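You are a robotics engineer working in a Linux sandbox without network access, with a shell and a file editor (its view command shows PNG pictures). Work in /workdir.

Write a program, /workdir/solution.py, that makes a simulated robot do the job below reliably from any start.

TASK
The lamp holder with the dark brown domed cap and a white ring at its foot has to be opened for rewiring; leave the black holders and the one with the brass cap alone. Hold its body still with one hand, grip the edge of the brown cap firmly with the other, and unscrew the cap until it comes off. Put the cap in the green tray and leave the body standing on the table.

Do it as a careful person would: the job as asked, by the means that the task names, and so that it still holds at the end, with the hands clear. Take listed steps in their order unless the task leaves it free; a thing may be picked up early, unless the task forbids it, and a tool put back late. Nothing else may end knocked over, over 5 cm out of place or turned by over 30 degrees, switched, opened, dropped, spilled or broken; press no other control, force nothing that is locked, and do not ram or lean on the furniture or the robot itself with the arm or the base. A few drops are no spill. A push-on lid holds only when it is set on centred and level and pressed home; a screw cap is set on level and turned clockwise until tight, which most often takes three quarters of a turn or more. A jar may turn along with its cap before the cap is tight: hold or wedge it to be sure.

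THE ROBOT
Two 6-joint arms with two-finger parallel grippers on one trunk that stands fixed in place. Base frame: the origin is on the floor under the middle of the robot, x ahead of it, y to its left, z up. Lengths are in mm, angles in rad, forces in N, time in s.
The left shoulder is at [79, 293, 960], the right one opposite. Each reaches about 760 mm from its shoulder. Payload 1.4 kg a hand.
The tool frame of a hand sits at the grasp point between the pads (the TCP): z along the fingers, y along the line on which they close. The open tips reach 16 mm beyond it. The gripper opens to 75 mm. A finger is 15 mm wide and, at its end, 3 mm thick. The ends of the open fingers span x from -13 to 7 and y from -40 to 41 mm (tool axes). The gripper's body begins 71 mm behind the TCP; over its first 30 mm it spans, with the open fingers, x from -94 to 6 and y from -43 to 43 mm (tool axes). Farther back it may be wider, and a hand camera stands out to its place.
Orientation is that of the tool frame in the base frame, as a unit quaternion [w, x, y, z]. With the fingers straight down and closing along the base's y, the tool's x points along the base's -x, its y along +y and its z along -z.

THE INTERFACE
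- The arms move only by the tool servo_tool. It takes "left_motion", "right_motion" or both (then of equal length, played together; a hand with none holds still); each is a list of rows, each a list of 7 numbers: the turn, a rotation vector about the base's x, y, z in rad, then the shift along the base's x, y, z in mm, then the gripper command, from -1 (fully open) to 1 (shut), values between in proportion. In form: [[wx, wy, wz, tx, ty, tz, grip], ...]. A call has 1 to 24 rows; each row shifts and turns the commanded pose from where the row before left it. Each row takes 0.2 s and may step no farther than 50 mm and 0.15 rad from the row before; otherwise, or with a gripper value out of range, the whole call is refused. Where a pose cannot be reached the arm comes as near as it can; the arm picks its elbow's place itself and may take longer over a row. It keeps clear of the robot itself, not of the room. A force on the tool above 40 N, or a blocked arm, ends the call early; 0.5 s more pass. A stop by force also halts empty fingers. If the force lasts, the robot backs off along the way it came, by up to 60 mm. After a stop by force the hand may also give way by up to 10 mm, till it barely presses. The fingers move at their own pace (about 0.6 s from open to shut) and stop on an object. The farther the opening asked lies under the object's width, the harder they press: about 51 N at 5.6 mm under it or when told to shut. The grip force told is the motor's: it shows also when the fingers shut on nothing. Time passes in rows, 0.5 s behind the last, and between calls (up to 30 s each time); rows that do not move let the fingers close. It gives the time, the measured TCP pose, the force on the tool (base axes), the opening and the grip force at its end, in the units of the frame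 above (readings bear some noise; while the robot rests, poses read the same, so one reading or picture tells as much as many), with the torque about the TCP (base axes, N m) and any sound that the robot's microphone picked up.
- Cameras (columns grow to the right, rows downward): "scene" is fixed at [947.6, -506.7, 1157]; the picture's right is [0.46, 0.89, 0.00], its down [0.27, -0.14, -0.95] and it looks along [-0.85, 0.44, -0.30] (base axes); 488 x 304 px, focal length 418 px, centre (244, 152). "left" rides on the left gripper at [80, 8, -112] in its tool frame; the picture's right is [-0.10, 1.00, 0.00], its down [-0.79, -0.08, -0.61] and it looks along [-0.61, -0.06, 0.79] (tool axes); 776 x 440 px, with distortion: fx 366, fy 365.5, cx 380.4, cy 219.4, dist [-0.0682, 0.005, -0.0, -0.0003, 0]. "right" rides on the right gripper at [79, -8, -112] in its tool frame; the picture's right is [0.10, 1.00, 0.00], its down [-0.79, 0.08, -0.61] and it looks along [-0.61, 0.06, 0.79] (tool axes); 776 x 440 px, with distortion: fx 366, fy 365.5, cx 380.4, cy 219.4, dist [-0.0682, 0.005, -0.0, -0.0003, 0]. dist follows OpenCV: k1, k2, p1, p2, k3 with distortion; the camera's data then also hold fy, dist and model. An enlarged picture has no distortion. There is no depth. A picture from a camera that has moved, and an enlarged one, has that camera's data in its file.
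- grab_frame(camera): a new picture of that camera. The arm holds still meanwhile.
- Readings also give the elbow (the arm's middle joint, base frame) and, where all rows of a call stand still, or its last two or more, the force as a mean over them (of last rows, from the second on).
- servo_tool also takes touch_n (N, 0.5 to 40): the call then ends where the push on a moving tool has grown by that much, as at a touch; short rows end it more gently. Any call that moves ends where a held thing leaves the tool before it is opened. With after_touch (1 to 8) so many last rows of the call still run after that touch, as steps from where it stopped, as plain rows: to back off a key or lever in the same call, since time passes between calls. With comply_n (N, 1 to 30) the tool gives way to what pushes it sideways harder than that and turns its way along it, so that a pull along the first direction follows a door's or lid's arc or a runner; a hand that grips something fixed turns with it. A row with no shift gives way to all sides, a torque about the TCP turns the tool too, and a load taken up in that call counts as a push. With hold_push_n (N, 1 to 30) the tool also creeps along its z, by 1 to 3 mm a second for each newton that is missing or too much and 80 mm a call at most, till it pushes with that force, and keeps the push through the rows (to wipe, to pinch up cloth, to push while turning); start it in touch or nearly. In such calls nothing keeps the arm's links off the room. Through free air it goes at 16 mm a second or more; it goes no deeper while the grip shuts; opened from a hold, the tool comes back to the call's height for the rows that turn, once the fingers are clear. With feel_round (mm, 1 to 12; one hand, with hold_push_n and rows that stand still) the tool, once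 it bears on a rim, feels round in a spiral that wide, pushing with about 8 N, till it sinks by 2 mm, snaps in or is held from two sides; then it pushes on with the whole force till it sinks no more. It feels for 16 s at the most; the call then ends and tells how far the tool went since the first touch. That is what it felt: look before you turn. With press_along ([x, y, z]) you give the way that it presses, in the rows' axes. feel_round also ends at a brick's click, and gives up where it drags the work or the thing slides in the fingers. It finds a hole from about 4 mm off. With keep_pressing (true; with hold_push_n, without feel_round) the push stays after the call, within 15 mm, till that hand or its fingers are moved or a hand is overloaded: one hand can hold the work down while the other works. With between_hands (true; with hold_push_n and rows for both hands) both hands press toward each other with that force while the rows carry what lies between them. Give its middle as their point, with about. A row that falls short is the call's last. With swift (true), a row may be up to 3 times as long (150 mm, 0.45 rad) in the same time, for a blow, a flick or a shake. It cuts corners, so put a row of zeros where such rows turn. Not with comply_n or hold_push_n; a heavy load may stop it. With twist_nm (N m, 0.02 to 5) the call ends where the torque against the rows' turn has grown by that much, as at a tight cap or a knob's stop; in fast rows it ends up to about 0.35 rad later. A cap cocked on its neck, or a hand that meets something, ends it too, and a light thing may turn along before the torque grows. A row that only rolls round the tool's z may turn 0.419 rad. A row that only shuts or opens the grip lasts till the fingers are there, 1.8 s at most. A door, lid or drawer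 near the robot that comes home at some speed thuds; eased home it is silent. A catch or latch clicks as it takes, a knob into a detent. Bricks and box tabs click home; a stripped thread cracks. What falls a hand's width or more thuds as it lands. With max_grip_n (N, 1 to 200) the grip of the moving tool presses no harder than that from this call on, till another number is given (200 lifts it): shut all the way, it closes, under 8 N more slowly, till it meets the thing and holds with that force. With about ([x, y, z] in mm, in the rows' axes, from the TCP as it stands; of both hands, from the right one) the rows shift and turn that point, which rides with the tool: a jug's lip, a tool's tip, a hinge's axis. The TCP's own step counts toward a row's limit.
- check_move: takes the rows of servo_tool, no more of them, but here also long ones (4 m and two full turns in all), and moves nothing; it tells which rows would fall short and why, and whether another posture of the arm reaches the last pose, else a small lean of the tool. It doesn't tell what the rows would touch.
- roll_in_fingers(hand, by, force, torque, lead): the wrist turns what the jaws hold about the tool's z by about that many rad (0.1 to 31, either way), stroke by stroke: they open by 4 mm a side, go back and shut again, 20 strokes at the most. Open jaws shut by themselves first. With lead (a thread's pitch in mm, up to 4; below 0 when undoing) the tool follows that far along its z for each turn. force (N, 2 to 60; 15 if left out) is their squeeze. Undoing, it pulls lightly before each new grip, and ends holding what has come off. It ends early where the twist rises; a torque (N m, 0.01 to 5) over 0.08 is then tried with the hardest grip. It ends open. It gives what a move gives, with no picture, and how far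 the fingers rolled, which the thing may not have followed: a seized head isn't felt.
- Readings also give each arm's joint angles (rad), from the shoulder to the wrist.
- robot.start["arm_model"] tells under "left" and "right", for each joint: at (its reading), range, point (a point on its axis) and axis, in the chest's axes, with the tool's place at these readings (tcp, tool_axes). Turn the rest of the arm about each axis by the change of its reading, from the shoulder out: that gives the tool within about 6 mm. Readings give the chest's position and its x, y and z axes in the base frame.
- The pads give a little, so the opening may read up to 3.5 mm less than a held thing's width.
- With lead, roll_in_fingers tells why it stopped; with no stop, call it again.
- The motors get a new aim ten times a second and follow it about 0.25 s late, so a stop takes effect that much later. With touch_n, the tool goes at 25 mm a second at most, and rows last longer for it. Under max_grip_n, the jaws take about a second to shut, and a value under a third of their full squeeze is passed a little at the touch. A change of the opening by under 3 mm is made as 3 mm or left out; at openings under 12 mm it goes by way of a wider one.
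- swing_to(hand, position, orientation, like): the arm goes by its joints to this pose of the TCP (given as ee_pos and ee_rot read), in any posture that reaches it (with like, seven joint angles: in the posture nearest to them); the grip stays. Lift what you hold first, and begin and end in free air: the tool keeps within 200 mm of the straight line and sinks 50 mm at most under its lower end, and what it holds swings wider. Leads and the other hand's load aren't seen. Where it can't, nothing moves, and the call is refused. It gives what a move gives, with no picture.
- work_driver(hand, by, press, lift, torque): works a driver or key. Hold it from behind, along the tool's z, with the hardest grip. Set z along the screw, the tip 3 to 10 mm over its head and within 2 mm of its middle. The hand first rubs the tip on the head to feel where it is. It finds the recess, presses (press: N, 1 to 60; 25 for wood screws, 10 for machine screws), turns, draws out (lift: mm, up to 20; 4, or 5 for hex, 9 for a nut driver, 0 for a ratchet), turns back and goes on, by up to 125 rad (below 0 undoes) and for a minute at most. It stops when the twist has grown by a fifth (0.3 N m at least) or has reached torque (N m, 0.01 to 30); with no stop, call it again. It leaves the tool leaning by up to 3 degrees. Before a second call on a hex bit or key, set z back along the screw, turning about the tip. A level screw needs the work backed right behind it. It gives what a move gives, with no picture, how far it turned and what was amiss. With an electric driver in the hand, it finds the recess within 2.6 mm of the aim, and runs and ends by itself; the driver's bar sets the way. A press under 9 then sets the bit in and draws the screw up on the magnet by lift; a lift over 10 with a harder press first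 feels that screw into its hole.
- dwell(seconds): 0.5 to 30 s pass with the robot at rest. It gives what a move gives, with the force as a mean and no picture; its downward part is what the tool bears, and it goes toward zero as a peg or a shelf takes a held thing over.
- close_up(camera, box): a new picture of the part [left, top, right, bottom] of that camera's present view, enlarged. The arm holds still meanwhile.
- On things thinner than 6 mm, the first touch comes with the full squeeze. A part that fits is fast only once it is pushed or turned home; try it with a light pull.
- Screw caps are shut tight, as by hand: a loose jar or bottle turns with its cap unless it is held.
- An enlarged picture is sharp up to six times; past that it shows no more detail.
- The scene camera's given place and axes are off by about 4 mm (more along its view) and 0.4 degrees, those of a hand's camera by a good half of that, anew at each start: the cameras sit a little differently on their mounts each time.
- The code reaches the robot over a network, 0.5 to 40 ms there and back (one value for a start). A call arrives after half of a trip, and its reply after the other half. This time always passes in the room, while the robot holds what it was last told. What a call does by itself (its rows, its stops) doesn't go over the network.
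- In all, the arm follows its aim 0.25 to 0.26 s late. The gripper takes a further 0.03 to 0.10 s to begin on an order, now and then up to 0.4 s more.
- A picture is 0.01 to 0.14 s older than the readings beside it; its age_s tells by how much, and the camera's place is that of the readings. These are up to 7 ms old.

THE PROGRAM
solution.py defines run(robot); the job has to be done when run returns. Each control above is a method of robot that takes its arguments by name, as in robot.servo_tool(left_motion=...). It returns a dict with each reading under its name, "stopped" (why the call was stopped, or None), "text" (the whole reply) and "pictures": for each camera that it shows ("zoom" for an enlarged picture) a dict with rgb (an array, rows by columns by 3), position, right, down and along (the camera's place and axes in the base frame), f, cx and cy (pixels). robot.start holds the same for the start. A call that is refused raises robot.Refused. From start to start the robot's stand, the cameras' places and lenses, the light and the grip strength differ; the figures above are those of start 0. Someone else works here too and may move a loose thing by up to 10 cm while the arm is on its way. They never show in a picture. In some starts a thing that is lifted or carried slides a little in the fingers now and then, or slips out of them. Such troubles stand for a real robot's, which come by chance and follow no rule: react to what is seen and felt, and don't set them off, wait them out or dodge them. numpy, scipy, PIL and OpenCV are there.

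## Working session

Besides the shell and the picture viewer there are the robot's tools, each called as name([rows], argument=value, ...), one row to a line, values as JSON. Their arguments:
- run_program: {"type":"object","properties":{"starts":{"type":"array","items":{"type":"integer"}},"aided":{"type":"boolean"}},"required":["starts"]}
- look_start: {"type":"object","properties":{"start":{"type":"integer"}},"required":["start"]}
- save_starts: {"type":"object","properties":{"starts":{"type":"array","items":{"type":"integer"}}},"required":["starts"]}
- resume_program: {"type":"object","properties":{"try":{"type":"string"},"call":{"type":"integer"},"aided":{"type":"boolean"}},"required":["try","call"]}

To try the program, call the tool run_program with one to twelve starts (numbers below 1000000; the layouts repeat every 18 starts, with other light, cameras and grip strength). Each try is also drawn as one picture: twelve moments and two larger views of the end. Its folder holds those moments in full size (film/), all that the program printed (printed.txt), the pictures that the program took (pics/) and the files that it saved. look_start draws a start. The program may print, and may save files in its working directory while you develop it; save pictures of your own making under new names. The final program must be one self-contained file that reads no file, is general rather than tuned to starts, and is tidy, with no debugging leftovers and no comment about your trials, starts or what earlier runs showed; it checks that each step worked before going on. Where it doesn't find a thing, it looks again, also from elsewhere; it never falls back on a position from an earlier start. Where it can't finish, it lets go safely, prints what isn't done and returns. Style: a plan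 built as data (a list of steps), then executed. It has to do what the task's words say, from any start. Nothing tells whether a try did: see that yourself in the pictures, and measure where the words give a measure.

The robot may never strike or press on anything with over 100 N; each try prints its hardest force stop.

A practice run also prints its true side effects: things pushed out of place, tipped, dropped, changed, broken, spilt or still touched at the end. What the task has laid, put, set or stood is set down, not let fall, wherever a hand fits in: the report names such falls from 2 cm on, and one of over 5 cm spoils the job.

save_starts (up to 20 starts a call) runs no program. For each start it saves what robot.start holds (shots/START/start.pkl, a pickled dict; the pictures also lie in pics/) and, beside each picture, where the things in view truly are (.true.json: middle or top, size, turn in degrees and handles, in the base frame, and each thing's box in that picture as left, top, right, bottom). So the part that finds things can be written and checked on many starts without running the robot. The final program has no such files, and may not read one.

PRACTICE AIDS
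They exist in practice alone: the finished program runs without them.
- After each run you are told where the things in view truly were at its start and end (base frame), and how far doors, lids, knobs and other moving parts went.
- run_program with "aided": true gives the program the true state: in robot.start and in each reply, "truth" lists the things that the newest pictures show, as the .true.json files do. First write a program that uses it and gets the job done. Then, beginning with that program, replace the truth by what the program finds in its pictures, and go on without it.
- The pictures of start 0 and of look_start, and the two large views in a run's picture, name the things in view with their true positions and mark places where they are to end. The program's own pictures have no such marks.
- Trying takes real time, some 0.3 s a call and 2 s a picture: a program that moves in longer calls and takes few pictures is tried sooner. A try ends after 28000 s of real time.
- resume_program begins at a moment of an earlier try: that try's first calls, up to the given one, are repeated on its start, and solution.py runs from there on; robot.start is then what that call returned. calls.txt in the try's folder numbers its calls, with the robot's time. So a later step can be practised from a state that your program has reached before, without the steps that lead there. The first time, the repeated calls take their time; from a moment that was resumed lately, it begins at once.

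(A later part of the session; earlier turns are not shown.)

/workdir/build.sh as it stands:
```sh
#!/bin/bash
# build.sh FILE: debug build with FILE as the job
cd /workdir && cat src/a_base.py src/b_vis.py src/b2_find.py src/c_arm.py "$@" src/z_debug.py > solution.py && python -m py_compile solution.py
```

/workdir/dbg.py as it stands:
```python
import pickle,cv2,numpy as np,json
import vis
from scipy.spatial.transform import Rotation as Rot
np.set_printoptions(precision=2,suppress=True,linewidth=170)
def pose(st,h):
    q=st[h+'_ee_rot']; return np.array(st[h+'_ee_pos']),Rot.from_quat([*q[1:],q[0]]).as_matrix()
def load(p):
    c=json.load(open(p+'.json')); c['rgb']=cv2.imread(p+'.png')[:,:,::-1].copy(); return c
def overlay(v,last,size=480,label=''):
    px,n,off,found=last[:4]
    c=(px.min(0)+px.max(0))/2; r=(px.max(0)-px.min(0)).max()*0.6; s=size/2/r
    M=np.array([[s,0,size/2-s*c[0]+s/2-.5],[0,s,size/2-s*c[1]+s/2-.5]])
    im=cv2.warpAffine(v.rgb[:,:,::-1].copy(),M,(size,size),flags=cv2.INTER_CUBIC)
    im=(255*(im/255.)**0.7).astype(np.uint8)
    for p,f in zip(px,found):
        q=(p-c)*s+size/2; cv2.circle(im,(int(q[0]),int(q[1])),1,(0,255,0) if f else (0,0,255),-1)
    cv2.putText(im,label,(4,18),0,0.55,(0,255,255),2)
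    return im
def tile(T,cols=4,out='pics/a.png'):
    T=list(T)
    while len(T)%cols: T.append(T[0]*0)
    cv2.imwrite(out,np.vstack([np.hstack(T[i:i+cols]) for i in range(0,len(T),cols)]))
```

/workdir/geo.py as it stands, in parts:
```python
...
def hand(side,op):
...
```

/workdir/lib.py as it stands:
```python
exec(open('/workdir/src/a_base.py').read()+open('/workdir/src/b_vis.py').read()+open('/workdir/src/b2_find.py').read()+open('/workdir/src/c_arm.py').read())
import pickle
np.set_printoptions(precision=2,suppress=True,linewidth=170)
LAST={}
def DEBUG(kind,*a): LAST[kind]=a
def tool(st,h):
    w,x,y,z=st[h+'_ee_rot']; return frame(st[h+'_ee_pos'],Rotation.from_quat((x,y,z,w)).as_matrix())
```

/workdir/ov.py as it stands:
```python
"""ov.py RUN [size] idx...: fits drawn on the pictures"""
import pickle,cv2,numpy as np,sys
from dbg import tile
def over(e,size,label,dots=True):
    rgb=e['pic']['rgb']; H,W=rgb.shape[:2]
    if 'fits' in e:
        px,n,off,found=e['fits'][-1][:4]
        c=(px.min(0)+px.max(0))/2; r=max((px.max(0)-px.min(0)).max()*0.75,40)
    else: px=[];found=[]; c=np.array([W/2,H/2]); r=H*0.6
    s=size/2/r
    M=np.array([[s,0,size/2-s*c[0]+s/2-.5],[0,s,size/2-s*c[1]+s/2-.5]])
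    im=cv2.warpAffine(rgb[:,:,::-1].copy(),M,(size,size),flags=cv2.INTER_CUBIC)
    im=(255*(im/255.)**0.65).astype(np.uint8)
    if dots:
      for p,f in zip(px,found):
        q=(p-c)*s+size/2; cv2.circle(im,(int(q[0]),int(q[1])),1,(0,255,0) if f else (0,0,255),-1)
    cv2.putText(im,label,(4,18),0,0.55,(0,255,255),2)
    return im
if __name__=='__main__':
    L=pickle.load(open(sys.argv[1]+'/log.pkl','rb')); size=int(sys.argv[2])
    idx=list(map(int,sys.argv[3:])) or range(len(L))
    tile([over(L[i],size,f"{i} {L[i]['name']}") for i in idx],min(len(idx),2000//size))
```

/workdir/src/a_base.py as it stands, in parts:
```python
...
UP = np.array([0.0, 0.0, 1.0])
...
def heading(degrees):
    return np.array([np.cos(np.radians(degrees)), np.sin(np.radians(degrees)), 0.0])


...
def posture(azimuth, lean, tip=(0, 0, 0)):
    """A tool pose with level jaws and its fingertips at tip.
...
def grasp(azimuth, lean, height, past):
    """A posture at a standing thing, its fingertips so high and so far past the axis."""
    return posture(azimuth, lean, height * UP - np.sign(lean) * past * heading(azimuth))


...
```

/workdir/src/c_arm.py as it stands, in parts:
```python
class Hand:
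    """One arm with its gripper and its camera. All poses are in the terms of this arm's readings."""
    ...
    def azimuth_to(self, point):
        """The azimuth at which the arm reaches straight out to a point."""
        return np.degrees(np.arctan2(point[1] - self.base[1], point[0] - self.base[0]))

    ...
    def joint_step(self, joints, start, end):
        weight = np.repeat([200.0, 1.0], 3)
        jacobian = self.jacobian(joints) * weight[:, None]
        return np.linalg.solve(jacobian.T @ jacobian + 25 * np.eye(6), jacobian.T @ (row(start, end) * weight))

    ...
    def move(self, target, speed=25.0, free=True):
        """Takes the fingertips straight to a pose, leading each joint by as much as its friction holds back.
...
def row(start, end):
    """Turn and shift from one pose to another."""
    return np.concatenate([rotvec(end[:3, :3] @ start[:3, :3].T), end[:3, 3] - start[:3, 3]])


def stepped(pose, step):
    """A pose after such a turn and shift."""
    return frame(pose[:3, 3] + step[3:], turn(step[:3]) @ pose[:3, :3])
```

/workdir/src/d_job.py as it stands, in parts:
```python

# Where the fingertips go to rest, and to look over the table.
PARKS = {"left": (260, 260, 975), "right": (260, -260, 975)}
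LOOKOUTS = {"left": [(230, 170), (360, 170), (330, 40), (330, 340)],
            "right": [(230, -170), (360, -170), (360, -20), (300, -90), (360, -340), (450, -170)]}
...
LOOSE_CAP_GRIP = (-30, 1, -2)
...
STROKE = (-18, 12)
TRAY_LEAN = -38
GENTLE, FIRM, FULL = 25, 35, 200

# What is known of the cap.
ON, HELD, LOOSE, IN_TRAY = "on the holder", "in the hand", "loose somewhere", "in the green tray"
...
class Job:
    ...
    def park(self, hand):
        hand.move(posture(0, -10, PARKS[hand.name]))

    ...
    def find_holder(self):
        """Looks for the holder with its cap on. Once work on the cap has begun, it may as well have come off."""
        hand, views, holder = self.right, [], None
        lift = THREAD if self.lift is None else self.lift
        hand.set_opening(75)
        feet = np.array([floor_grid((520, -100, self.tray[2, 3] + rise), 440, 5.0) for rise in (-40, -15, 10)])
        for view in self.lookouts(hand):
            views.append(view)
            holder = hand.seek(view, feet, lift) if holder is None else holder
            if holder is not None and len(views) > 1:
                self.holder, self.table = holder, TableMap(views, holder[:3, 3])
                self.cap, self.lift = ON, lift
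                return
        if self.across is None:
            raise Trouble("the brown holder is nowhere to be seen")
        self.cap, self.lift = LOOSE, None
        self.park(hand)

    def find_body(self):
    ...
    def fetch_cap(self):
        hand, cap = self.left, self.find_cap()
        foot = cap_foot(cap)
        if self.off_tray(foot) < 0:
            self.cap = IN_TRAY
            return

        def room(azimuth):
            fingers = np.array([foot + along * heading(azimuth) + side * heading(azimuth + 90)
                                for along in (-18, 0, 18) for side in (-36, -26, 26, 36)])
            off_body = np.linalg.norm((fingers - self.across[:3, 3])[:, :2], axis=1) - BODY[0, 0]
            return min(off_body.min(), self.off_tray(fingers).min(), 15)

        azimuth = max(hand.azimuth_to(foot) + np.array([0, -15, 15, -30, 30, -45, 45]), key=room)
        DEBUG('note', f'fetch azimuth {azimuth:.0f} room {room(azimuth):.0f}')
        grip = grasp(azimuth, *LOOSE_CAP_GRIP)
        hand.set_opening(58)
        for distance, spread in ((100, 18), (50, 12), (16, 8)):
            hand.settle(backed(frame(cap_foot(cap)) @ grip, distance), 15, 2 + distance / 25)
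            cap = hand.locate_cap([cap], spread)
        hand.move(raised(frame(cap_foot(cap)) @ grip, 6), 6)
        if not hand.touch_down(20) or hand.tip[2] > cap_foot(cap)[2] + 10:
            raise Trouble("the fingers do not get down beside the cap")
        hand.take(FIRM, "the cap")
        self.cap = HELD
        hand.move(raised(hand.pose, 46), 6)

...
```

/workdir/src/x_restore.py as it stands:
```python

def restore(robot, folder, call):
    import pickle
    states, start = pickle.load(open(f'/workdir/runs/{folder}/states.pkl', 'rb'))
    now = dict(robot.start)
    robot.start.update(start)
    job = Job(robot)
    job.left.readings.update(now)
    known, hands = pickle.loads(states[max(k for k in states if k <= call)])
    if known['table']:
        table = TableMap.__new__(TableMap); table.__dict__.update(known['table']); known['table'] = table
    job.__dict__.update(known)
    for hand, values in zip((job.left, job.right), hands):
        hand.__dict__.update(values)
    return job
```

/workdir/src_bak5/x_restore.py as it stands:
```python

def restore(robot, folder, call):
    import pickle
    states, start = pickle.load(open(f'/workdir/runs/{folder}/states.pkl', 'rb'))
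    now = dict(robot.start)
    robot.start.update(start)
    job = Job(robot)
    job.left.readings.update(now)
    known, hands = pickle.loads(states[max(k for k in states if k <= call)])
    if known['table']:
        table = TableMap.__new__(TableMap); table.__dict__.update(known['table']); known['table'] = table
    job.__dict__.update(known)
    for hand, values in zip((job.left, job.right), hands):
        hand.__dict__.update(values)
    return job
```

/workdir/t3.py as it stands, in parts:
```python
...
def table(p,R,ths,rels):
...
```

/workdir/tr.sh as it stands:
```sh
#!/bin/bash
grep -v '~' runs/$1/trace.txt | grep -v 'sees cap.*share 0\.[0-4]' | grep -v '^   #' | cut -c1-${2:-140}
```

```bash
cd /workdir && python ov.py runs/034_start123 450 13 15 16 17 && cp pics/a.png pics/b.png && python ov.py runs/036_start123 450 12 14 15 16 && python -c "
import cv2,numpy as np
cv2.imwrite('pics/a.png',np.vstack([cv2.imread('pics/b.png'),cv2.imread('pics/a.png')]))"
```

```text
(no output)
```

View /workdir/pics/a.png

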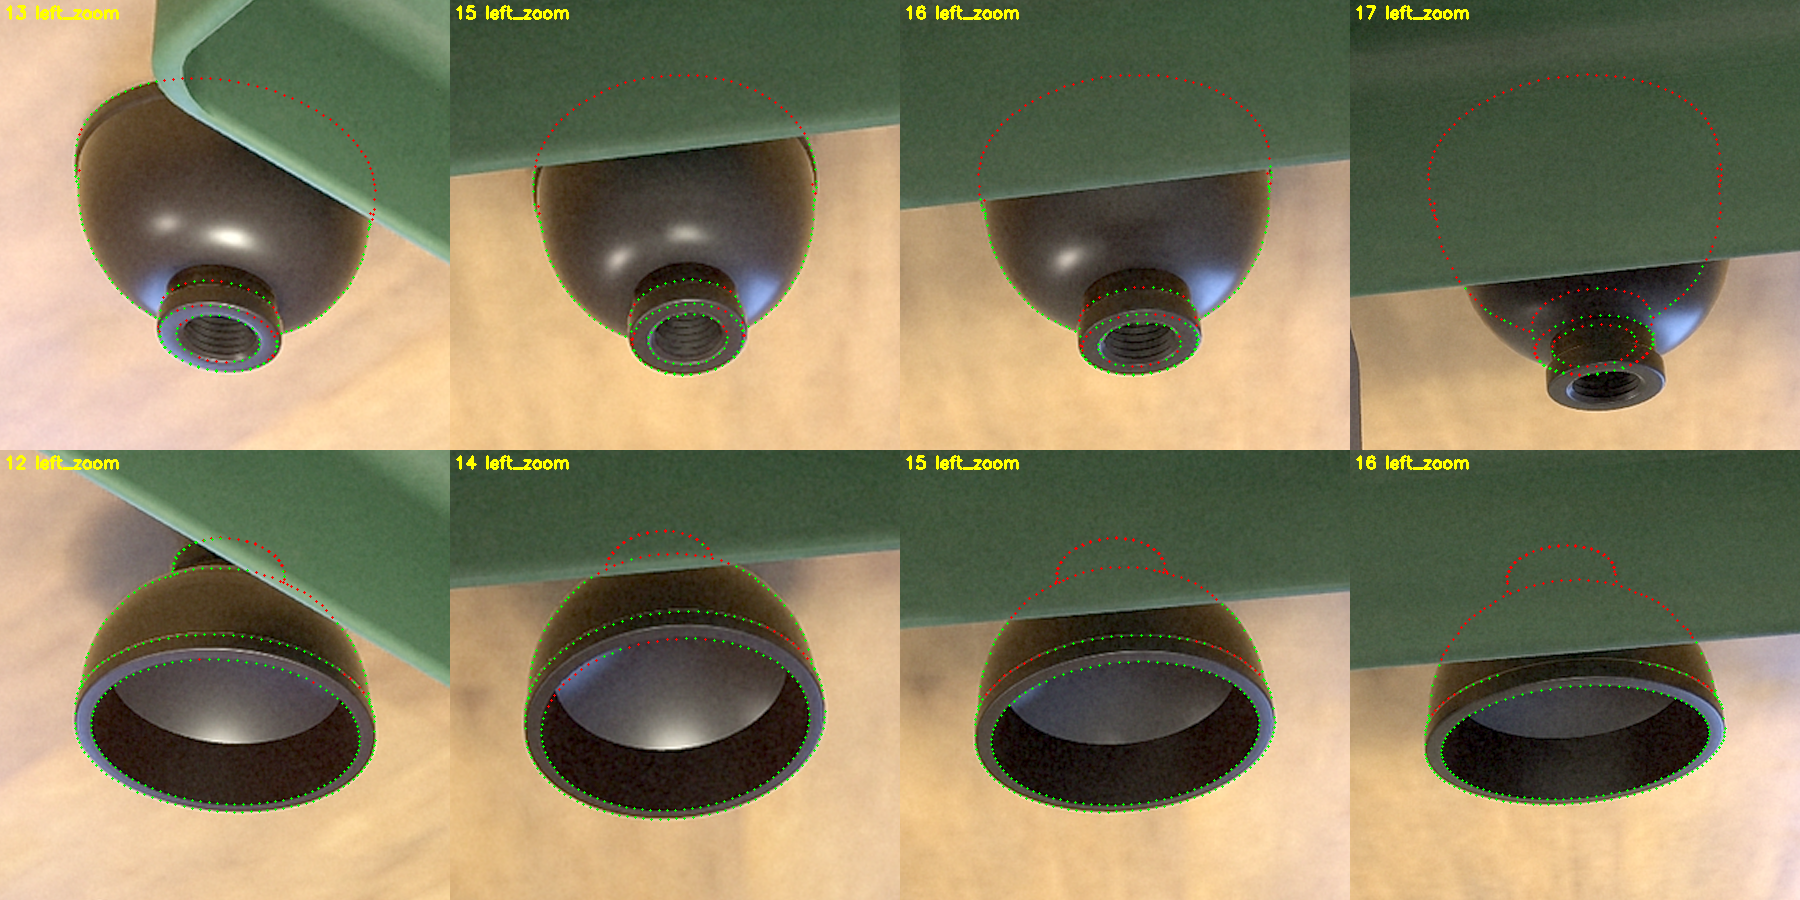

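```bash
cd /workdir && sed -i 's/^LOOSE_CAP_GRIP = .*/LOOSE_CAP_GRIP = (-15, 1, -4)/; s/for distance, spread in ((100, 18), (50, 12), (16, 8)):/for distance, spread in ((100, 18), (42, 12)):/' src/d_job.py && cat src/x_arm.py | head -60; python - <<'E'
import pickle
st=pickle.load(open('/workdir/runs/028_start123/states.pkl','rb'))[1]
print(st['arm_model']['left']['range'])
E
```

```text
class Hand:
    """One arm with its gripper and its camera. All poses are in the terms of this arm's readings."""

    def __init__(self, robot, name, readings):
        self.robot, self.name, self.readings = robot, name, readings
        self.aim = self.pose
        self.grip = -1.0
        self.lead = np.array([-JOINT_LAG, JOINT_LAG])
        model = robot.start["arm_model"][name]
        self.moving = np.ptp(model["range"], axis=1) > 0
        self.chain = [np.array(model[key], float)[self.moving] for key in ("at", "point", "axis")]
        self.tool = np.array(model["tcp"], float)
        self.base = self.chain[1][0] + robot.start["chest position"]
        self.lens = View(robot.start["pictures"][name])
        self.lens_pose = self.pose
        self.lens_shift = np.zeros(3)
        self.last_view = self.lens

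    @property
    def pose(self):
        w, x, y, z = self.readings[self.name + "_ee_rot"]
        return frame(self.readings[self.name + "_ee_pos"], Rotation.from_quat((x, y, z, w)).as_matrix())

    @property
    def opening(self):
        return self.readings[self.name + "_opening"]

    @property
    def tip(self):
        return place(self.pose, TIP)

    @property
    def holding(self):
        return self.grip > 0 and self.opening > 12

    def azimuth_to(self, point):
        """The azimuth at which the arm reaches straight out to a point."""
        return np.degrees(np.arctan2(point[1] - self.base[1], point[0] - self.base[0]))

    def call(self, control, **arguments):
        try:
            reply = getattr(self.robot, control)(**arguments)
        except self.robot.Refused as refusal:
            self.aim = self.pose
            raise Trouble(f"the robot refused: {refusal}") from refusal
        self.readings.update(reply)
        return reply

    def jacobian(self, joints):
        """Turn and shift of the tool for each joint."""
        moved, points, axes = np.eye(4), [], []
        for angle, at, point, axis in zip(joints, *self.chain):
            points.append(place(moved, point))
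            axes.append(moved[:3, :3] @ axis)
            rotation = turn(unit(axis) * (angle - at))
            moved = moved @ frame(point - rotation @ point, rotation)
        return np.hstack([axes, np.cross(axes, place(moved, self.tool) - points)]).T

    def joint_step(self, joints, start, end):
[[-2.58309, 3.01942], [-1.53589, 2.05949], [0.0, 0.0], [0.03491, 3.05433], [-1.53589, 1.53589], [0.03491, 3.10669], [-2.05949, 2.05949]]
```

```bash
cd /workdir && cat > t38.py <<'E'
from lib import *
st=pickle.load(open('runs/028_start123/states.pkl','rb'))[1]
class R: start=st
h=Hand(R,'left',dict(st)); rng=np.array(st['arm_model']['left']['range'])[h.moving]
def ik(target):
    j=np.array(st['left_joint angles'])[h.moving]; p=h.pose
    for T in target:
        s=row(p,T); n=60
        for k in range(n):
            q=stepped(p,s/n); j=j+h.joint_step(j,p,q); p=q
    return j
for xy in ((380,-100),(320,90),(420,90),(370,140)):
    a0=h.azimuth_to(np.array(xy)); print(xy,round(a0))
    for lean in (-50,-38,-15,15,25,35):
        o=''
        for d in range(-150,151,15):
            tip=(*xy,768)
            j=ik([posture(a0,0,tip),posture(a0+d,0,tip),posture(a0+d,lean,tip)])
            m=np.minimum(j-rng[:,0],rng[:,1]-j); o+=' .' if m.min()>0.05 else ' '+str(m.argmin()+1)
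        print(f'  {lean:4}',o)
E
python t38.py
```

```text
(380, -100) -51
   -50  6 6 6 4 . . . . . . . . . . . . . 4 4 6 6
   -38  6 6 6 4 . . . . . . . . . . . . . 4 4 6 6
   -15  6 6 6 . . . . . . . . . . . . . . . 6 6 6
    15  6 6 . . . . 4 4 4 4 4 4 4 4 4 . . . . 6 6
    25  6 6 . . . 4 4 4 4 4 4 4 4 4 4 4 . . . 6 6
    35  6 6 . . . 4 4 4 4 4 4 4 4 4 4 4 . . . 6 6
(320, 90) -39
   -50  6 6 6 6 6 . . . . . . . . . . . 6 6 6 6 6
   -38  6 6 6 6 . . . . . . . . . . . . . 6 6 6 6
   -15  6 6 6 . . . . . . . . . . . . . . . 6 6 6
    15  6 6 . . . . . . . . . . . . . . . . . 6 6
    25  6 6 . . . . . . . . . . . . . . . . . 6 6
    35  6 . . . . . . . 4 4 4 4 4 . . . . . . . 6
(420, 90) -30
   -50  6 6 6 6 . . . . . . . . . . . . . 6 6 6 6
   -38  6 6 6 6 . . . . . . . . . . . . . 6 6 6 6
   -15  6 6 6 . . . . . . . . . . . . . . . 6 6 6
    15  6 6 . . . . . . . . 4 . . . . . . . . 6 6
    25  6 6 . . . . . 4 4 4 4 4 4 4 . . . . . 6 6
    35  6 6 . . . . 4 4 4 4 4 4 4 4 4 . . . . 6 6
(370, 140) -27
   -50  6 6 6 6 . . . . . . . . . . . . . 6 6 6 6
   -38  6 6 6 6 . . . . . . . . . . . . . 6 6 6 6
   -15  6 6 6 . . . . . . . . . . . . . . . 6 6 6
    15  6 6 . . . . . . . . . . . . . . . . . 6 6
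    25  6 6 . . . . . . . . . . . . . . . . . 6 6
    35  6 6 . . . . . . 4 4 4 4 4 . . . . . . 6 6
```

```bash
cd /workdir && python - <<'E'
import json
json.dump([["028_start123",231,17]]+[["028_start120",239,k] for k in (3,6,18,21)],open('exp.json','w'))
E
./build.sh src/d_job.py src/x_restore.py src/x_drop.py
```

```text
(no output)
```

resume_program(try="028_start123", call=231)

```text
start 123: the program ran to its end; ended at 373 s after 120 calls; force stops 0; side effects: none; picture: runs/037_start123/film.png
truly, at the start (base frame, mm): brown lamp holder middle [520.0, -90.0, 780.0], turned 180.0 degrees; sorting tray middle [420.0, 90.0, 774.0], turned 180.0 degrees; brown lamp holder cap middle [520.0, -90.0, 805.0], turned 180.0 degrees; sorting tray middle [578.0, 60.0, 774.0], turned 179.0 degrees; kitchen scale tare button middle [552.0, -345.0, 779.0], slid to -0.0 (shut 0.0, open 2.0); kitchen scale middle [638.0, -290.0, 769.0], turned -90.0 degrees
truly, at the end (base frame, mm): brown lamp holder middle [526.0, -90.0, 780.0], turned -170.0 degrees; sorting tray middle [416.0, 86.0, 774.0], turned 180.0 degrees; brown lamp holder cap middle [425.0, 74.0, 776.0], turned 36.0 degrees; screwdriver middle [545.0, 399.0, 768.0], turned 0.0 degrees; sorting tray middle [578.0, 60.0, 774.0], turned 179.0 degrees; kitchen scale middle [638.0, -290.0, 769.0], turned -90.0 degrees
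truly, parts that move: kitchen scale tare button slides from 0 (shut) to 2 (open) mm: -0 at the start, -0 to -0 on the way, -0 at the end; lot two bulb carton flap turns from 0 (shut) to 170 (open) degrees: 0 at the start, 0 to 0 on the way, 0 at the end; lot one bulb carton flap turns from 0 (shut) to 170 (open) degrees: 0 at the start, 0 to 0 on the way, 0 at the end
drop 17
Could not stand the body back in its place: the holder is not where it was seen.
done
```

resume_program(try="028_start120", call=239)

```text
start 120: the program ran to its end; ended at 583 s after 132 calls; force stops 0; side effects: brown holder/cap tipped; picture: runs/038_start120/film.png
truly, at the start (base frame, mm): brown lamp holder middle [420.0, -90.0, 780.0], turned 180.0 degrees; sorting tray middle [320.0, 90.0, 774.0], turned 180.0 degrees; brown lamp holder cap middle [420.0, -90.0, 805.0], turned 180.0 degrees; sorting tray middle [478.0, 60.0, 774.0], turned 179.0 degrees; kitchen scale tare button middle [452.0, -345.0, 779.0], slid to -0.0 (shut 0.0, open 2.0); kitchen scale middle [538.0, -290.0, 769.0], turned -90.0 degrees; screwdriver middle [445.0, 399.0, 768.0], turned 0.0 degrees; lot two bulb carton flap middle [685.0, 254.0, 783.0], turned to 0.0 degrees (shut 0.0, open 170.0); dusting brush middle [670.0, -150.0, 768.0], turned -6.0 degrees
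truly, at the end (base frame, mm): brown lamp holder middle [339.0, -199.0, 780.0], turned 170.0 degrees; brown lamp holder cap middle [319.0, -163.0, 773.0], turned 53.0 degrees; sorting tray middle [320.0, 90.0, 774.0], turned 180.0 degrees; kitchen scale tare button middle [452.0, -345.0, 779.0], slid to -0.0 (shut 0.0, open 2.0); kitchen scale middle [538.0, -290.0, 769.0], turned -90.0 degrees; sorting tray middle [478.0, 60.0, 774.0], turned 179.0 degrees
truly, parts that move: kitchen scale tare button slides from 0 (shut) to 2 (open) mm: -0 at the start, -0 to -0 on the way, -0 at the end; lot two bulb carton flap turns from 0 (shut) to 170 (open) degrees: 0 at the start, 0 to 0 on the way, 0 at the end
drop 3
Could not pick up the loose cap: the left hand was stopped: out of reach.
Could not pick up the loose cap: the left hand was stopped: out of reach.
Could not pick up the loose cap: the left hand was stopped: out of reach.
```

resume_program(try="028_start120", call=239)

```text
start 120: the program ran to its end; ended at 486 s after 127 calls; force stops 0; side effects: none; picture: runs/039_start120/film.png
truly, at the start (base frame, mm): brown lamp holder middle [420.0, -90.0, 780.0], turned 180.0 degrees; sorting tray middle [320.0, 90.0, 774.0], turned 180.0 degrees; brown lamp holder cap middle [420.0, -90.0, 805.0], turned 180.0 degrees; sorting tray middle [478.0, 60.0, 774.0], turned 179.0 degrees; kitchen scale tare button middle [452.0, -345.0, 779.0], slid to -0.0 (shut 0.0, open 2.0); kitchen scale middle [538.0, -290.0, 769.0], turned -90.0 degrees; screwdriver middle [445.0, 399.0, 768.0], turned 0.0 degrees; lot two bulb carton flap middle [685.0, 254.0, 783.0], turned to 0.0 degrees (shut 0.0, open 170.0); dusting brush middle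 [670.0, -150.0, 768.0], turned -6.0 degrees
truly, at the end (base frame, mm): brown lamp holder middle [338.0, -199.0, 780.0], turned 169.0 degrees; brown lamp holder cap middle [325.0, -143.0, 772.0], turned 14.0 degrees; sorting tray middle [320.0, 90.0, 774.0], turned 180.0 degrees; kitchen scale tare button middle [452.0, -345.0, 779.0], slid to -0.0 (shut 0.0, open 2.0); kitchen scale middle [538.0, -290.0, 769.0], turned -90.0 degrees; sorting tray middle [478.0, 60.0, 774.0], turned 179.0 degrees
truly, parts that move: kitchen scale tare button slides from 0 (shut) to 2 (open) mm: -0 at the start, -0 to -0 on the way, -0 at the end; lot two bulb carton flap turns from 0 (shut) to 170 (open) degrees: 0 at the start, 0 to 0 on the way, 0 at the end
drop 6
Could not pick up the loose cap: the left hand was stopped: out of reach.
Could not pick up the loose cap: the left hand was stopped: out of reach.
Could not pick up the loose cap: the left hand was stopped: out of reach.
```

resume_program(try="028_start120", call=239)

```text
start 120: the program ran to its end; ended at 543 s after 134 calls; force stops 0; side effects: none; picture: runs/040_start120/film.png
truly, at the start (base frame, mm): brown lamp holder middle [420.0, -90.0, 780.0], turned 180.0 degrees; sorting tray middle [320.0, 90.0, 774.0], turned 180.0 degrees; brown lamp holder cap middle [420.0, -90.0, 805.0], turned 180.0 degrees; sorting tray middle [478.0, 60.0, 774.0], turned 179.0 degrees; kitchen scale tare button middle [452.0, -345.0, 779.0], slid to -0.0 (shut 0.0, open 2.0); kitchen scale middle [538.0, -290.0, 769.0], turned -90.0 degrees; screwdriver middle [445.0, 399.0, 768.0], turned 0.0 degrees; lot two bulb carton flap middle [685.0, 254.0, 783.0], turned to 0.0 degrees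 (shut 0.0, open 170.0); dusting brush middle [670.0, -150.0, 768.0], turned -6.0 degrees
truly, at the end (base frame, mm): brown lamp holder middle [419.0, -91.0, 780.0], turned -180.0 degrees; brown lamp holder cap middle [328.0, 84.0, 776.0], turned 55.0 degrees; sorting tray middle [323.0, 88.0, 774.0], turned 180.0 degrees; kitchen scale tare button middle [452.0, -345.0, 779.0], slid to -0.0 (shut 0.0, open 2.0); kitchen scale middle [538.0, -290.0, 769.0], turned -90.0 degrees; sorting tray middle [478.0, 60.0, 774.0], turned 179.0 degrees
truly, parts that move: kitchen scale tare button slides from 0 (shut) to 2 (open) mm: -0 at the start, -0 to -0 on the way, -0 at the end; lot two bulb carton flap turns from 0 (shut) to 170 (open) degrees: 0 at the start, 0 to 0 on the way, 0 at the end; lot one bulb carton flap turns from 0 (shut) to 170 (open) degrees: 0 at the start, 0 to 0 on the way, 0 at the end
drop 18
done
```

resume_program(try="028_start120", call=239)

```text
start 120: the program ran to its end; ended at 388 s after 106 calls; force stops 0; side effects: none; picture: runs/041_start120/film.png
truly, at the start (base frame, mm): brown lamp holder middle [420.0, -90.0, 780.0], turned 180.0 degrees; sorting tray middle [320.0, 90.0, 774.0], turned 180.0 degrees; brown lamp holder cap middle [420.0, -90.0, 805.0], turned 180.0 degrees; sorting tray middle [478.0, 60.0, 774.0], turned 179.0 degrees; kitchen scale tare button middle [452.0, -345.0, 779.0], slid to -0.0 (shut 0.0, open 2.0); kitchen scale middle [538.0, -290.0, 769.0], turned -90.0 degrees; screwdriver middle [445.0, 399.0, 768.0], turned 0.0 degrees; lot two bulb carton flap middle [685.0, 254.0, 783.0], turned to 0.0 degrees (shut 0.0, open 170.0); dusting brush middle [670.0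, -150.0, 768.0], turned -6.0 degrees
truly, at the end (base frame, mm): brown lamp holder middle [420.0, -92.0, 780.0], turned 178.0 degrees; sorting tray middle [324.0, 88.0, 774.0], turned 180.0 degrees; brown lamp holder cap middle [336.0, 75.0, 776.0], turned 127.0 degrees; kitchen scale tare button middle [452.0, -345.0, 779.0], slid to -0.0 (shut 0.0, open 2.0); kitchen scale middle [538.0, -290.0, 769.0], turned -90.0 degrees; sorting tray middle [478.0, 60.0, 774.0], turned 179.0 degrees
truly, parts that move: kitchen scale tare button slides from 0 (shut) to 2 (open) mm: -0 at the start, -0 to -0 on the way, -0 at the end; lot two bulb carton flap turns from 0 (shut) to 170 (open) degrees: 0 at the start, 0 to 0 on the way, 0 at the end; lot one bulb carton flap turns from 0 (shut) to 170 (open) degrees: 0 at the start, 0 to 0 on the way, 0 at the end
drop 21
done
```

```bash
cd /workdir && cat exp.json; for r in 038 039; do echo $r; ./tr.sh ${r}_start120 125 | grep -E "DROP|sees cap|TROUBLE|fetch" | head -6; grep -v '~' runs/${r}_start120/trace.txt | grep -B4 -m1 "TROUBLE the left" | cut -c1-330; done; grep -n "LOOSE_CAP_GRIP" src/d_job.py
```

```text
[]038
[-1] DROPPED at [ 338.8 -184.7  826.5]
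[13] left sees cap [ 311.5 -184.9  773.7] moved [ 3.4 -4.6 -0.6] axis [ 0.5  8.3 -5.5] share 0.52
[17] left sees cap [ 317.6 -177.3  778.9] moved [-2.   4.   4.7] axis [ 1.3  8.3 -5.4] share 0.77
[18] fetch azimuth -62 room 13
[18] TROUBLE the left hand was stopped: out of reach
[34] left sees cap [ 312.2 -185.6  772.9] moved [ 0.5 -1.4 -2.3] axis [ 0.3  8.3 -5.5] share 0.51
[17] left sees cap [ 317.9 -182.4  776.7] moved [ 1.5 -2.   2.4] axis [ 2.9  7.4 -6.1] share 0.31
[17] left sees cap [ 317.6 -177.3  778.9] moved [-2.   4.   4.7] axis [ 1.3  8.3 -5.4] share 0.77
[18] fetch azimuth -62 room 13
   #49 !! ['left hand out of reach, approached as far as the arm can: row 1 (row 1: the arm would meet the other arm; short by 6.0 mm and 0.052 rad)']
[18] TROUBLE the left hand was stopped: out of reach
039
[-1] DROPPED at [ 333.1 -146.7  822.3]
[14] left sees cap [ 316.9 -150.8  767.1] moved [ 0.7 -1.   5.5] axis [ 0.1  0.2 10. ] share 0.68
[15] fetch azimuth -60 room 15
[15] TROUBLE the left hand was stopped: out of reach
[30] left sees cap [ 318.1 -150.7  767.4] moved [ 2.  -4.7  5.4] axis [ 0.   0.2 10. ] share 0.68
[31] fetch azimuth -60 room 15
[14] left sees cap [ 316.9 -150.8  767.1] moved [ 0.7 -1.   5.5] axis [ 0.1  0.2 10. ] share 0.68
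[15] tray [321.1  70.  751.7] yaw -92 share 1.00 n 36
[15] fetch azimuth -60 room 15
   #46 !! ['left hand out of reach, approached as far as the arm can: row 7 (row 7: the arm would meet the other arm; short by 6.0 mm and 0.017 rad)']
[15] TROUBLE the left hand was stopped: out of reach
16:LOOSE_CAP_GRIP = (-15, 1, -4)
289:        grip = grasp(azimuth, *LOOSE_CAP_GRIP)
```

```bash
cd /workdir && cat > t39.py <<'E'
exec(open('t38.py').read().split('for xy in')[0])
for dist in (300,400,480,520,560,600,640,680,720):
    tip=h.base*(1,1,0)+dist*heading(-58)+765*UP; o=''
    for d in (0,30,45):
      o+=' |'
      for lean in (-15,-25,-35,-45):
        j=ik([posture(-58+d,lean,(340,0,800)),posture(-58+d,lean,tip)])
        m=np.minimum(j-rng[:,0],rng[:,1]-j); o+=f' {m.argmin()+1}:{m.min():5.2f}'
    print(dist,tip[:2].round(),o)
E
python t39.py
```

```text
300 [219.  46.]  | 3: 0.77 3: 0.57 3: 0.38 3: 0.20 | 3: 0.78 3: 0.61 3: 0.45 3: 0.31 | 3: 0.79 3: 0.66 3: 0.54 3: 0.44
400 [272. -39.]  | 4: 1.09 3: 1.02 3: 0.80 3: 0.61 | 4: 1.05 3: 1.06 3: 0.88 3: 0.72 | 4: 1.00 3: 1.12 3: 0.97 3: 0.84
480 [ 315. -107.]  | 4: 0.86 4: 1.20 3: 1.19 3: 0.98 | 4: 0.82 4: 1.11 5: 1.21 3: 1.09 | 4: 0.77 4: 1.00 5: 1.08 5: 0.93
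520 [ 336. -141.]  | 4: 0.70 4: 1.08 2: 1.28 3: 1.18 | 4: 0.65 4: 0.98 5: 1.21 5: 1.11 | 4: 0.59 4: 0.87 5: 1.08 5: 0.94
560 [ 357. -175.]  | 3: 0.25 4: 0.92 2: 1.15 2: 1.23 | 3: 0.17 4: 0.81 2: 1.10 5: 1.11 | 3: 0.27 4: 0.67 4: 0.97 5: 0.94
600 [ 378. -209.]  | 3: 0.31 3: 0.37 2: 0.98 2: 1.10 | 3: 0.31 3: 0.29 3: 0.87 2: 1.04 | 3: 0.10 3: 0.10 3: 0.63 2: 0.94
640 [ 399. -243.]  | 3: 0.34 3: 0.32 3: 0.51 2: 0.95 | 3: 0.24 3: 0.34 3: 0.34 3: 0.84 | 3: 0.17 3: 0.25 3: 0.25 3: 0.43
680 [ 421. -277.]  | 3: 0.08 3: 0.21 3: 0.19 3: 0.55 | 3: 0.21 3: 0.17 3: 0.05 3: 0.18 | 3: 0.22 3: 0.15 3: 0.23 3: 0.22
720 [ 442. -311.]  | 3: 0.08 3: 0.11 3: 0.08 3: 0.44 | 3: 0.40 3: 0.16 3: 0.24 3:-0.03 | 3: 0.25 3: 0.09 3: 0.22 3: 0.25
```

```bash
cd /workdir && python - <<'E'
p='src/d_job.py'; s=open(p).read()
s=s.replace('''# Where the fingertips go to rest, and to look over the table.
PARKS = {"left": (260, 260, 975), "right": (260, -260, 975)}
''','''# Where the fingertips go to rest, to make way for the other arm, and to look over the table.
PARKS = {"left": (260, 260, 975), "right": (260, -260, 975)}
ASIDE = (200, -480, 1000)
''')
s=s.replace('''        self.cap, self.lift = LOOSE, None
        self.park(hand)
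''','''        self.cap, self.lift = LOOSE, None
        hand.move(posture(-20, -10, ASIDE))
''')
s=s.replace("LOOSE_CAP_GRIP = (-15, 1, -4)\n","")
s=s.replace("TRAY_LEAN = -38\n","TRAY_LEAN = -38\n# The loose cap is taken steeply, or more aslant at the end of the arm's reach: distances and their leans.\nFETCH_LEANS = ((520, 680), (-15, -48))\n")
s=s.replace("grip = grasp(azimuth, *LOOSE_CAP_GRIP)","grip = grasp(azimuth, np.interp(np.linalg.norm((foot - hand.base)[:2]), *FETCH_LEANS), 1, -3)")
s=s.replace("for along in (-18, 0, 18) for side in (-36, -26, 26, 36)])","for along in (-24, -10, 4, 18) for side in (-36, -26, 26, 36)])")
open(p,'w').write(s)
import json
json.dump([["028_start120",239,k] for k in (3,6)]+[["028_start123",231,k] for k in (1,3)],open('exp.json','w'))
E
./build.sh src/d_job.py src/x_restore.py src/x_drop.py
```

```text
(no output)
```

resume_program(try="028_start120", call=239)

```text
start 120: the program ran to its end; ended at 367 s after 109 calls; force stops 0; side effects: none; picture: runs/042_start120/film.png
truly, at the start (base frame, mm): brown lamp holder middle [420.0, -90.0, 780.0], turned 180.0 degrees; sorting tray middle [320.0, 90.0, 774.0], turned 180.0 degrees; brown lamp holder cap middle [420.0, -90.0, 805.0], turned 180.0 degrees; sorting tray middle [478.0, 60.0, 774.0], turned 179.0 degrees; kitchen scale tare button middle [452.0, -345.0, 779.0], slid to -0.0 (shut 0.0, open 2.0); kitchen scale middle [538.0, -290.0, 769.0], turned -90.0 degrees; screwdriver middle [445.0, 399.0, 768.0], turned 0.0 degrees; lot two bulb carton flap middle [685.0, 254.0, 783.0], turned to 0.0 degrees (shut 0.0, open 170.0); dusting brush middle [670.0, -150.0, 768.0], turned -6.0 degrees
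truly, at the end (base frame, mm): brown lamp holder middle [425.0, -88.0, 780.0], turned -179.0 degrees; brown lamp holder cap middle [326.0, 87.0, 776.0], turned 56.0 degrees; sorting tray middle [323.0, 88.0, 774.0], turned 180.0 degrees; kitchen scale tare button middle [452.0, -345.0, 779.0], slid to -0.0 (shut 0.0, open 2.0); kitchen scale middle [538.0, -290.0, 769.0], turned -90.0 degrees; sorting tray middle [478.0, 60.0, 774.0], turned 179.0 degrees
truly, parts that move: kitchen scale tare button slides from 0 (shut) to 2 (open) mm: -0 at the start, -0 to -0 on the way, -0 at the end; lot two bulb carton flap turns from 0 (shut) to 170 (open) degrees: 0 at the start, 0 to 0 on the way, 0 at the end; lot one bulb carton flap turns from 0 (shut) to 170 (open) degrees: 0 at the start, 0 to 0 on the way, 0 at the end
drop 3
Could not stand the body back in its place: the right hand was stopped: out of reach.
done
```

resume_program(try="028_start120", call=239)

```text
start 120: the program ran to its end; ended at 394 s after 114 calls; force stops 0; side effects: none; picture: runs/043_start120/film.png
truly, at the start (base frame, mm): brown lamp holder middle [420.0, -90.0, 780.0], turned 180.0 degrees; sorting tray middle [320.0, 90.0, 774.0], turned 180.0 degrees; brown lamp holder cap middle [420.0, -90.0, 805.0], turned 180.0 degrees; sorting tray middle [478.0, 60.0, 774.0], turned 179.0 degrees; kitchen scale tare button middle [452.0, -345.0, 779.0], slid to -0.0 (shut 0.0, open 2.0); kitchen scale middle [538.0, -290.0, 769.0], turned -90.0 degrees; screwdriver middle [445.0, 399.0, 768.0], turned 0.0 degrees; lot two bulb carton flap middle [685.0, 254.0, 783.0], turned to 0.0 degrees (shut 0.0, open 170.0); dusting brush middle [670.0, -150.0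, 768.0], turned -6.0 degrees
truly, at the end (base frame, mm): brown lamp holder middle [423.0, -88.0, 780.0], turned 180.0 degrees; brown lamp holder cap middle [326.0, 88.0, 776.0], turned 25.0 degrees; sorting tray middle [322.0, 89.0, 774.0], turned 180.0 degrees; kitchen scale tare button middle [452.0, -345.0, 779.0], slid to -0.0 (shut 0.0, open 2.0); kitchen scale middle [538.0, -290.0, 769.0], turned -90.0 degrees; sorting tray middle [478.0, 60.0, 774.0], turned 179.0 degrees
truly, parts that move: kitchen scale tare button slides from 0 (shut) to 2 (open) mm: -0 at the start, -0 to -0 on the way, -0 at the end; lot two bulb carton flap turns from 0 (shut) to 170 (open) degrees: 0 at the start, 0 to 0 on the way, 0 at the end; lot one bulb carton flap turns from 0 (shut) to 170 (open) degrees: 0 at the start, 0 to 0 on the way, 0 at the end
drop 6
Could not stand the body back in its place: the right hand was stopped: out of reach.
done
```

resume_program(try="028_start123", call=231)

```text
start 123: the program ran to its end; ended at 431 s after 200 calls; force stops 0; side effects: none; picture: runs/044_start123/film.png
truly, at the start (base frame, mm): brown lamp holder middle [520.0, -90.0, 780.0], turned 180.0 degrees; sorting tray middle [420.0, 90.0, 774.0], turned 180.0 degrees; brown lamp holder cap middle [520.0, -90.0, 805.0], turned 180.0 degrees; sorting tray middle [578.0, 60.0, 774.0], turned 179.0 degrees; kitchen scale tare button middle [552.0, -345.0, 779.0], slid to -0.0 (shut 0.0, open 2.0); kitchen scale middle [638.0, -290.0, 769.0], turned -90.0 degrees
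truly, at the end (base frame, mm): brown lamp holder middle [510.0, -91.0, 780.0], turned -174.0 degrees; brown lamp holder cap middle [414.0, 89.0, 776.0], turned 41.0 degrees; sorting tray middle [421.0, 89.0, 774.0], turned 180.0 degrees; kitchen scale tare button middle [552.0, -345.0, 779.0], slid to -0.0 (shut 0.0, open 2.0); screwdriver middle [545.0, 399.0, 768.0], turned 0.0 degrees; sorting tray middle [578.0, 60.0, 774.0], turned 179.0 degrees; kitchen scale middle [638.0, -290.0, 769.0], turned -90.0 degrees
truly, parts that move: kitchen scale tare button slides from 0 (shut) to 2 (open) mm: -0 at the start, -0 to -0 on the way, -0 at the end; lot two bulb carton flap turns from 0 (shut) to 170 (open) degrees: 0 at the start, 0 to 0 on the way, 0 at the end; lot one bulb carton flap turns from 0 (shut) to 170 (open) degrees: 0 at the start, 0 to 0 on the way, 0 at the end
drop 1
Could not stand the body back in its place: the right hand was stopped: stopped in row 2 (right hand): the held thing left the tool; the commanded pose is now the measured one.
done
```

resume_program(try="028_start123", call=231)

```text
start 123: the program ran to its end; ended at 567 s after 169 calls; force stops 0; side effects: brown holder/cap tipped; brown holder was pushed out of place; picture: runs/045_start123/film.png
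truly, at the start (base frame, mm): brown lamp holder middle [520.0, -90.0, 780.0], turned 180.0 degrees; sorting tray middle [420.0, 90.0, 774.0], turned 180.0 degrees; brown lamp holder cap middle [520.0, -90.0, 805.0], turned 180.0 degrees; sorting tray middle [578.0, 60.0, 774.0], turned 179.0 degrees; kitchen scale tare button middle [552.0, -345.0, 779.0], slid to -0.0 (shut 0.0, open 2.0); kitchen scale middle [638.0, -290.0, 769.0], turned -90.0 degrees
truly, at the end (base frame, mm): brown lamp holder middle [458.0, -245.0, 780.0], turned 173.0 degrees; sorting tray middle [420.0, 90.0, 774.0], turned 180.0 degrees; brown lamp holder cap middle [453.0, 49.0, 776.0], turned 26.0 degrees; kitchen scale tare button middle [552.0, -345.0, 779.0], slid to -0.0 (shut 0.0, open 2.0); screwdriver middle [545.0, 399.0, 768.0], turned 0.0 degrees; sorting tray middle [578.0, 60.0, 774.0], turned 179.0 degrees; kitchen scale middle [638.0, -290.0, 769.0], turned -90.0 degrees
truly, parts that move: kitchen scale tare button slides from 0 (shut) to 2 (open) mm: -0 at the start, -0 to -0 on the way, -0 at the end; lot two bulb carton flap turns from 0 (shut) to 170 (open) degrees: 0 at the start, 0 to 0 on the way, 0 at the end; lot one bulb carton flap turns from 0 (shut) to 170 (open) degrees: 0 at the start, 0 to 0 on the way, 0 at the end
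drop 3
Could not lay the cap in the green tray: the left hand was stopped: stopped in row 6 (left hand): the held thing left the tool; the commanded pose is now the measured one.
Could not lay the cap in the green tray: the left hand was stopped: stopped in row 1 (left hand): the held thing left the tool; the commanded pose is now the measured one.
Could not stand the body back in its place: the holder is not where it was seen.
```

```bash
cd /workdir && grep -v '~' runs/042_start120/trace.txt | grep -B3 -m1 "TROUBLE the right" | cut -c1-260; echo 044; grep -v '~' runs/044_start123/trace.txt | grep -B6 -m1 "TROUBLE the right" | cut -c1-150; echo 045; ./tr.sh 045_start123 125 | grep -E "DROP|sees cap|TROUBLE|fetch"; grep -v '~' runs/045_start123/trace.txt | grep -B5 "TROUBLE the left" | cut -c1-150
```

```text
   #68 !! ["right hand out of reach, approached as far as the arm can: row 9 (row 9: the arm would meet the robot's body; short by 12.0 mm and 0.035 rad)"]
[19] right sees foot [ 339.7 -201.7  759.2] moved [ 6.4  5.1 -4.4] axis [-0.4  2. ] lift None share 0.82
   #72 !! ["right hand out of reach, approached as far as the arm can: row 1 (row 1: the arm would meet the robot's body; short by 24.0 mm and 0.052 rad)"]
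[19] TROUBLE the right hand was stopped: out of reach
044
[45] right sees foot [ 409.1 -198.2  754.1] moved [0.6 0.2 0.4] axis [1.5 1.6] lift None share 0.83
   #178 r t404 tip [ 414.5 -195.8  768.3] err [0.3 0.6 0.3] 0.3deg F [-1.8, -1.4, 1.0] M [0.0, 0.0, 0.01] op 54.3
   #182 r t408 tip [ 412.2 -196.6  780.2] err [-2.6 -0.6 -2.3] 0.6deg F [-0.3, -0.2, -2.4] M [0.03, -0.09, 0.02] op 33.4
   #183 r t412 tip [526.3 -87.5 781.4] err [-0.7  0.2 -0.6] 0.3deg F [-8.2, -3.8, 0.7] M [0.01, -0.1, -0.08] op 32.3
[46] right sees foot [519.4 -90.8 755.6] moved [ -1.6  -0.4 -11.4] axis [0.7 2.2] lift None share 0.80
   #185 !! ['stopped in row 2 (right hand): the held thing left the tool; the commanded pose is now the measured one']
[46] TROUBLE the right hand was stopped: stopped in row 2 (right hand): the held thing left the tool; the commanded pose is now the measured one
045
[-1] DROPPED at [ 400.5 -191.   820.7]
[18] left sees cap [ 367.5 -110.   780.5] moved [-3.1 -0.   6.1] axis [ 1.7 -7.2 -6.7] share 0.87
[19] fetch azimuth -53 room 15
[20] left sees cap [ 364.4 -108.6  780.7] moved [-3.2  1.4  0.2] axis [ 3.3 -6.7 -6.6] share 0.62
[21] left sees cap [ 364.4 -109.4  781.8] moved [ 0.  -0.8  1.1] axis [ 4.4 -7.1 -5.6] share 0.92
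[21] TROUBLE the left hand was stopped: stopped in row 6 (left hand): the held thing left the tool; the commanded pose is now
[33] left sees cap [353.  -69.8 778.7] moved [ 9.  -8.9  2.9] axis [ 7.8  2.8 -5.6] share 0.89
[34] fetch azimuth -52 room 15
[35] left sees cap [343.  -69.1 782. ] moved [-10.    0.7   3.4] axis [ 7.9  2.9 -5.4] share 0.87
[36] left sees cap [342.2 -69.9 781.5] moved [-0.8 -0.8 -0.6] axis [ 7.9  3.  -5.3] share 0.88
[37] TROUBLE the left hand was stopped: stopped in row 1 (left hand): the held thing left the tool; the commanded pose is now
[49] left sees cap [448.1  31.1 782.7] moved [-11.2  -4.8   8.1] axis [-0.6  7.  -7.2] share 0.58
[55] left sees cap [455.3  44.6 770.6] moved [-6.8 10.2 -3.9] axis [ 7.1 -4.  -5.9] share 0.50
[55] left sees cap [456.3  40.7 767.5] moved [-8.1 15.1 -7.1] axis [ 4.8  7.1 -5.2] share 0.67
[60] TROUBLE the holder is not where it was seen
   #57 l t338 tip [ 362.7 -109.3  765.8] err [ 1.1 -2.3  2.2] 0.6deg F [4.0, -3.0, 3.2] M [-0.04, 0.13, -0.05] op 57.8
   #58 l t339 tip [ 364.  -108.4  765.4] err [ 2.4 -1.4  4.8] 0.6deg F [-0.5, -0.6, 3.5] M [0.0, 0.04, 0.0] op 58.1
   #62 l t344 tip [ 363.3 -107.2  808.9] err [-1.   1.7 -3. ] 0.4deg F [0.3, -0.2, -2.5] M [-0.03, -0.03, 0.02] op 33.1
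[21] ==== lay the cap in the green tray
   #63 !! ['stopped in row 6 (left hand): the held thing left the tool; the commanded pose is now the measured one']
[21] TROUBLE the left hand was stopped: stopped in row 6 (left hand): the held thing left the tool; the commanded pose is now the measured one
--
   #111 l t431 tip [428.3  85.1 798.8] err [-1.3  2.  -1.4] 0.6deg F [3.6, -3.0, -1.4] M [0.07, 0.08, 0.09] op 32.3
[37] tray [424.1  78.7 755.9] yaw 4 share 0.94 n 173
   #113 l t432 tip [422.8  79.1 772.8] err [-1.4  0.5 -2.1] 0.4deg F [2.9, -0.8, 0.4] M [0.04, 0.03, -0.02] op 32.3
   #114 l t433 tip [422.2  79.6 768.7] err [-0.6  0.5 -1.1] 0.0deg F [0.6, 1.0, 2.1] M [0.0, 0.02, -0.02] op 32.3
   #115 !! ['stopped in row 1 (left hand): the held thing left the tool; the commanded pose is now the measured one']
[37] TROUBLE the left hand was stopped: stopped in row 1 (left hand): the held thing left the tool; the commanded pose is now the measured one
```

```bash
cd /workdir && grep -c "out of reach" runs/02[78]_*/trace.txt | grep -v ':0'; grep -h "out of reach" runs/02[78]_*/trace.txt | sed 's/#[0-9]*//; s/row [0-9]*//g; s/short by.*//' | sort | uniq -c; grep -v '~' runs/028_start120/trace.txt | sed -n '/stand the body back/,$p' | head -6 | cut -c1-150;  grep -v '~' runs/042_start120/trace.txt | sed -n '/stand the body back/,$p' | head -16 | cut -c1-150
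```

```text
[66] ==== stand the body back in its place
   #258 l t250 tip [260.  259.9 973.7] err [ 0.  -0.1 -1.3] 0.7deg F [-5.0, -1.1, -4.0] M [-0.02, -0.08, -0.01] op 74.9
   #260 r t255 tip [ 269.5 -226.2  880.4] err [2.1 0.  1.5] 1.5deg F [2.7, 0.1, 2.1] M [0.03, 0.08, -0.06] op 74.9
[68] right sees foot [ 342.3 -197.6  763.1] moved [ 5.   1.3 -0.5] axis [-0.9  1.5] lift None share 0.82
   #264 r t258 tip [ 295.1 -215.2  851.9] err [-0.5 -1.1 -3.1] 1.6deg F [2.5, 1.2, 1.4] M [0.01, 0.12, -0.05] op 54.7
[69] right sees foot [ 342.  -197.3  763.1] moved [-0.3  0.3 -0.1] axis [-1.   1.5] lift None share 0.88
[17] ==== stand the body back in its place
   #66 l t325 tip [260.7 259.  974.6] err [ 0.7 -1.  -0.4] 0.4deg F [-2.6, -1.5, -3.8] M [-0.02, -0.06, 0.0] op 74.9
   #68 !! ["right hand out of reach, approached as far as the arm can: row 9 (row 9: the arm would meet the robot's body; short by 12.0 mm and 0.035 r
[19] right sees foot [ 339.7 -201.7  759.2] moved [ 6.4  5.1 -4.4] axis [-0.4  2. ] lift None share 0.82
   #72 !! ["right hand out of reach, approached as far as the arm can: row 1 (row 1: the arm would meet the robot's body; short by 24.0 mm and 0.052 r
[19] TROUBLE the right hand was stopped: out of reach
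   #73 l t331 tip [260.8 259.  974.8] err [ 0.8 -1.  -0.2] 0.2deg F [2.7, -1.6, 2.6] M [-0.03, 0.01, -0.04] op 74.9
   #74 r t332 tip [ 257.5 -258.8  972.8] err [-2.5  1.2 -2.2] 0.1deg F [-3.0, -0.9, -2.7] M [0.04, -0.07, 0.07] op 54.7
[19] ==== stand the body back in its place
   #75 l t333 tip [260.6 260.2 975.1] err [0.6 0.2 0.1] 0.1deg F [1.9, -1.6, 1.7] M [0.0, 0.03, 0.03] op 74.9
   #77 r t336 tip [ 269.7 -223.3  880.6] err [-4.   1.6  0.2] 0.1deg F [3.1, -0.1, 2.3] M [0.0, 0.06, -0.04] op 74.9
[21] right sees foot [ 342.9 -196.8  763.4] moved [ 3.1  0.9 -1.8] axis [-0.9  1.3] lift None share 0.81
   #81 r t338 tip [ 294.7 -212.9  851.8] err [-1.5  0.5 -3.5] 0.4deg F [-0.9, -1.6, 1.8] M [0.04, 0.1, 0.01] op 54.7
[22] right sees foot [ 342.8 -197.5  763.2] moved [-0.1 -0.7 -0.2] axis [-1.   1.5] lift None share 0.88
   #83 r t340 tip [ 314.1 -206.   819.6] err [-3.5  0.3 -2.8] 0.4deg F [-1.9, -0.7, 1.4] M [0.02, 0.07, -0.1] op 54.7
   #84 r t341 tip [ 314.8 -206.4  820.4] err [-2.8 -0.1 -2. ] 0.5deg F [-2.1, 0.8, -2.7] M [0.01, -0.05, -0.02] op 54.7
```

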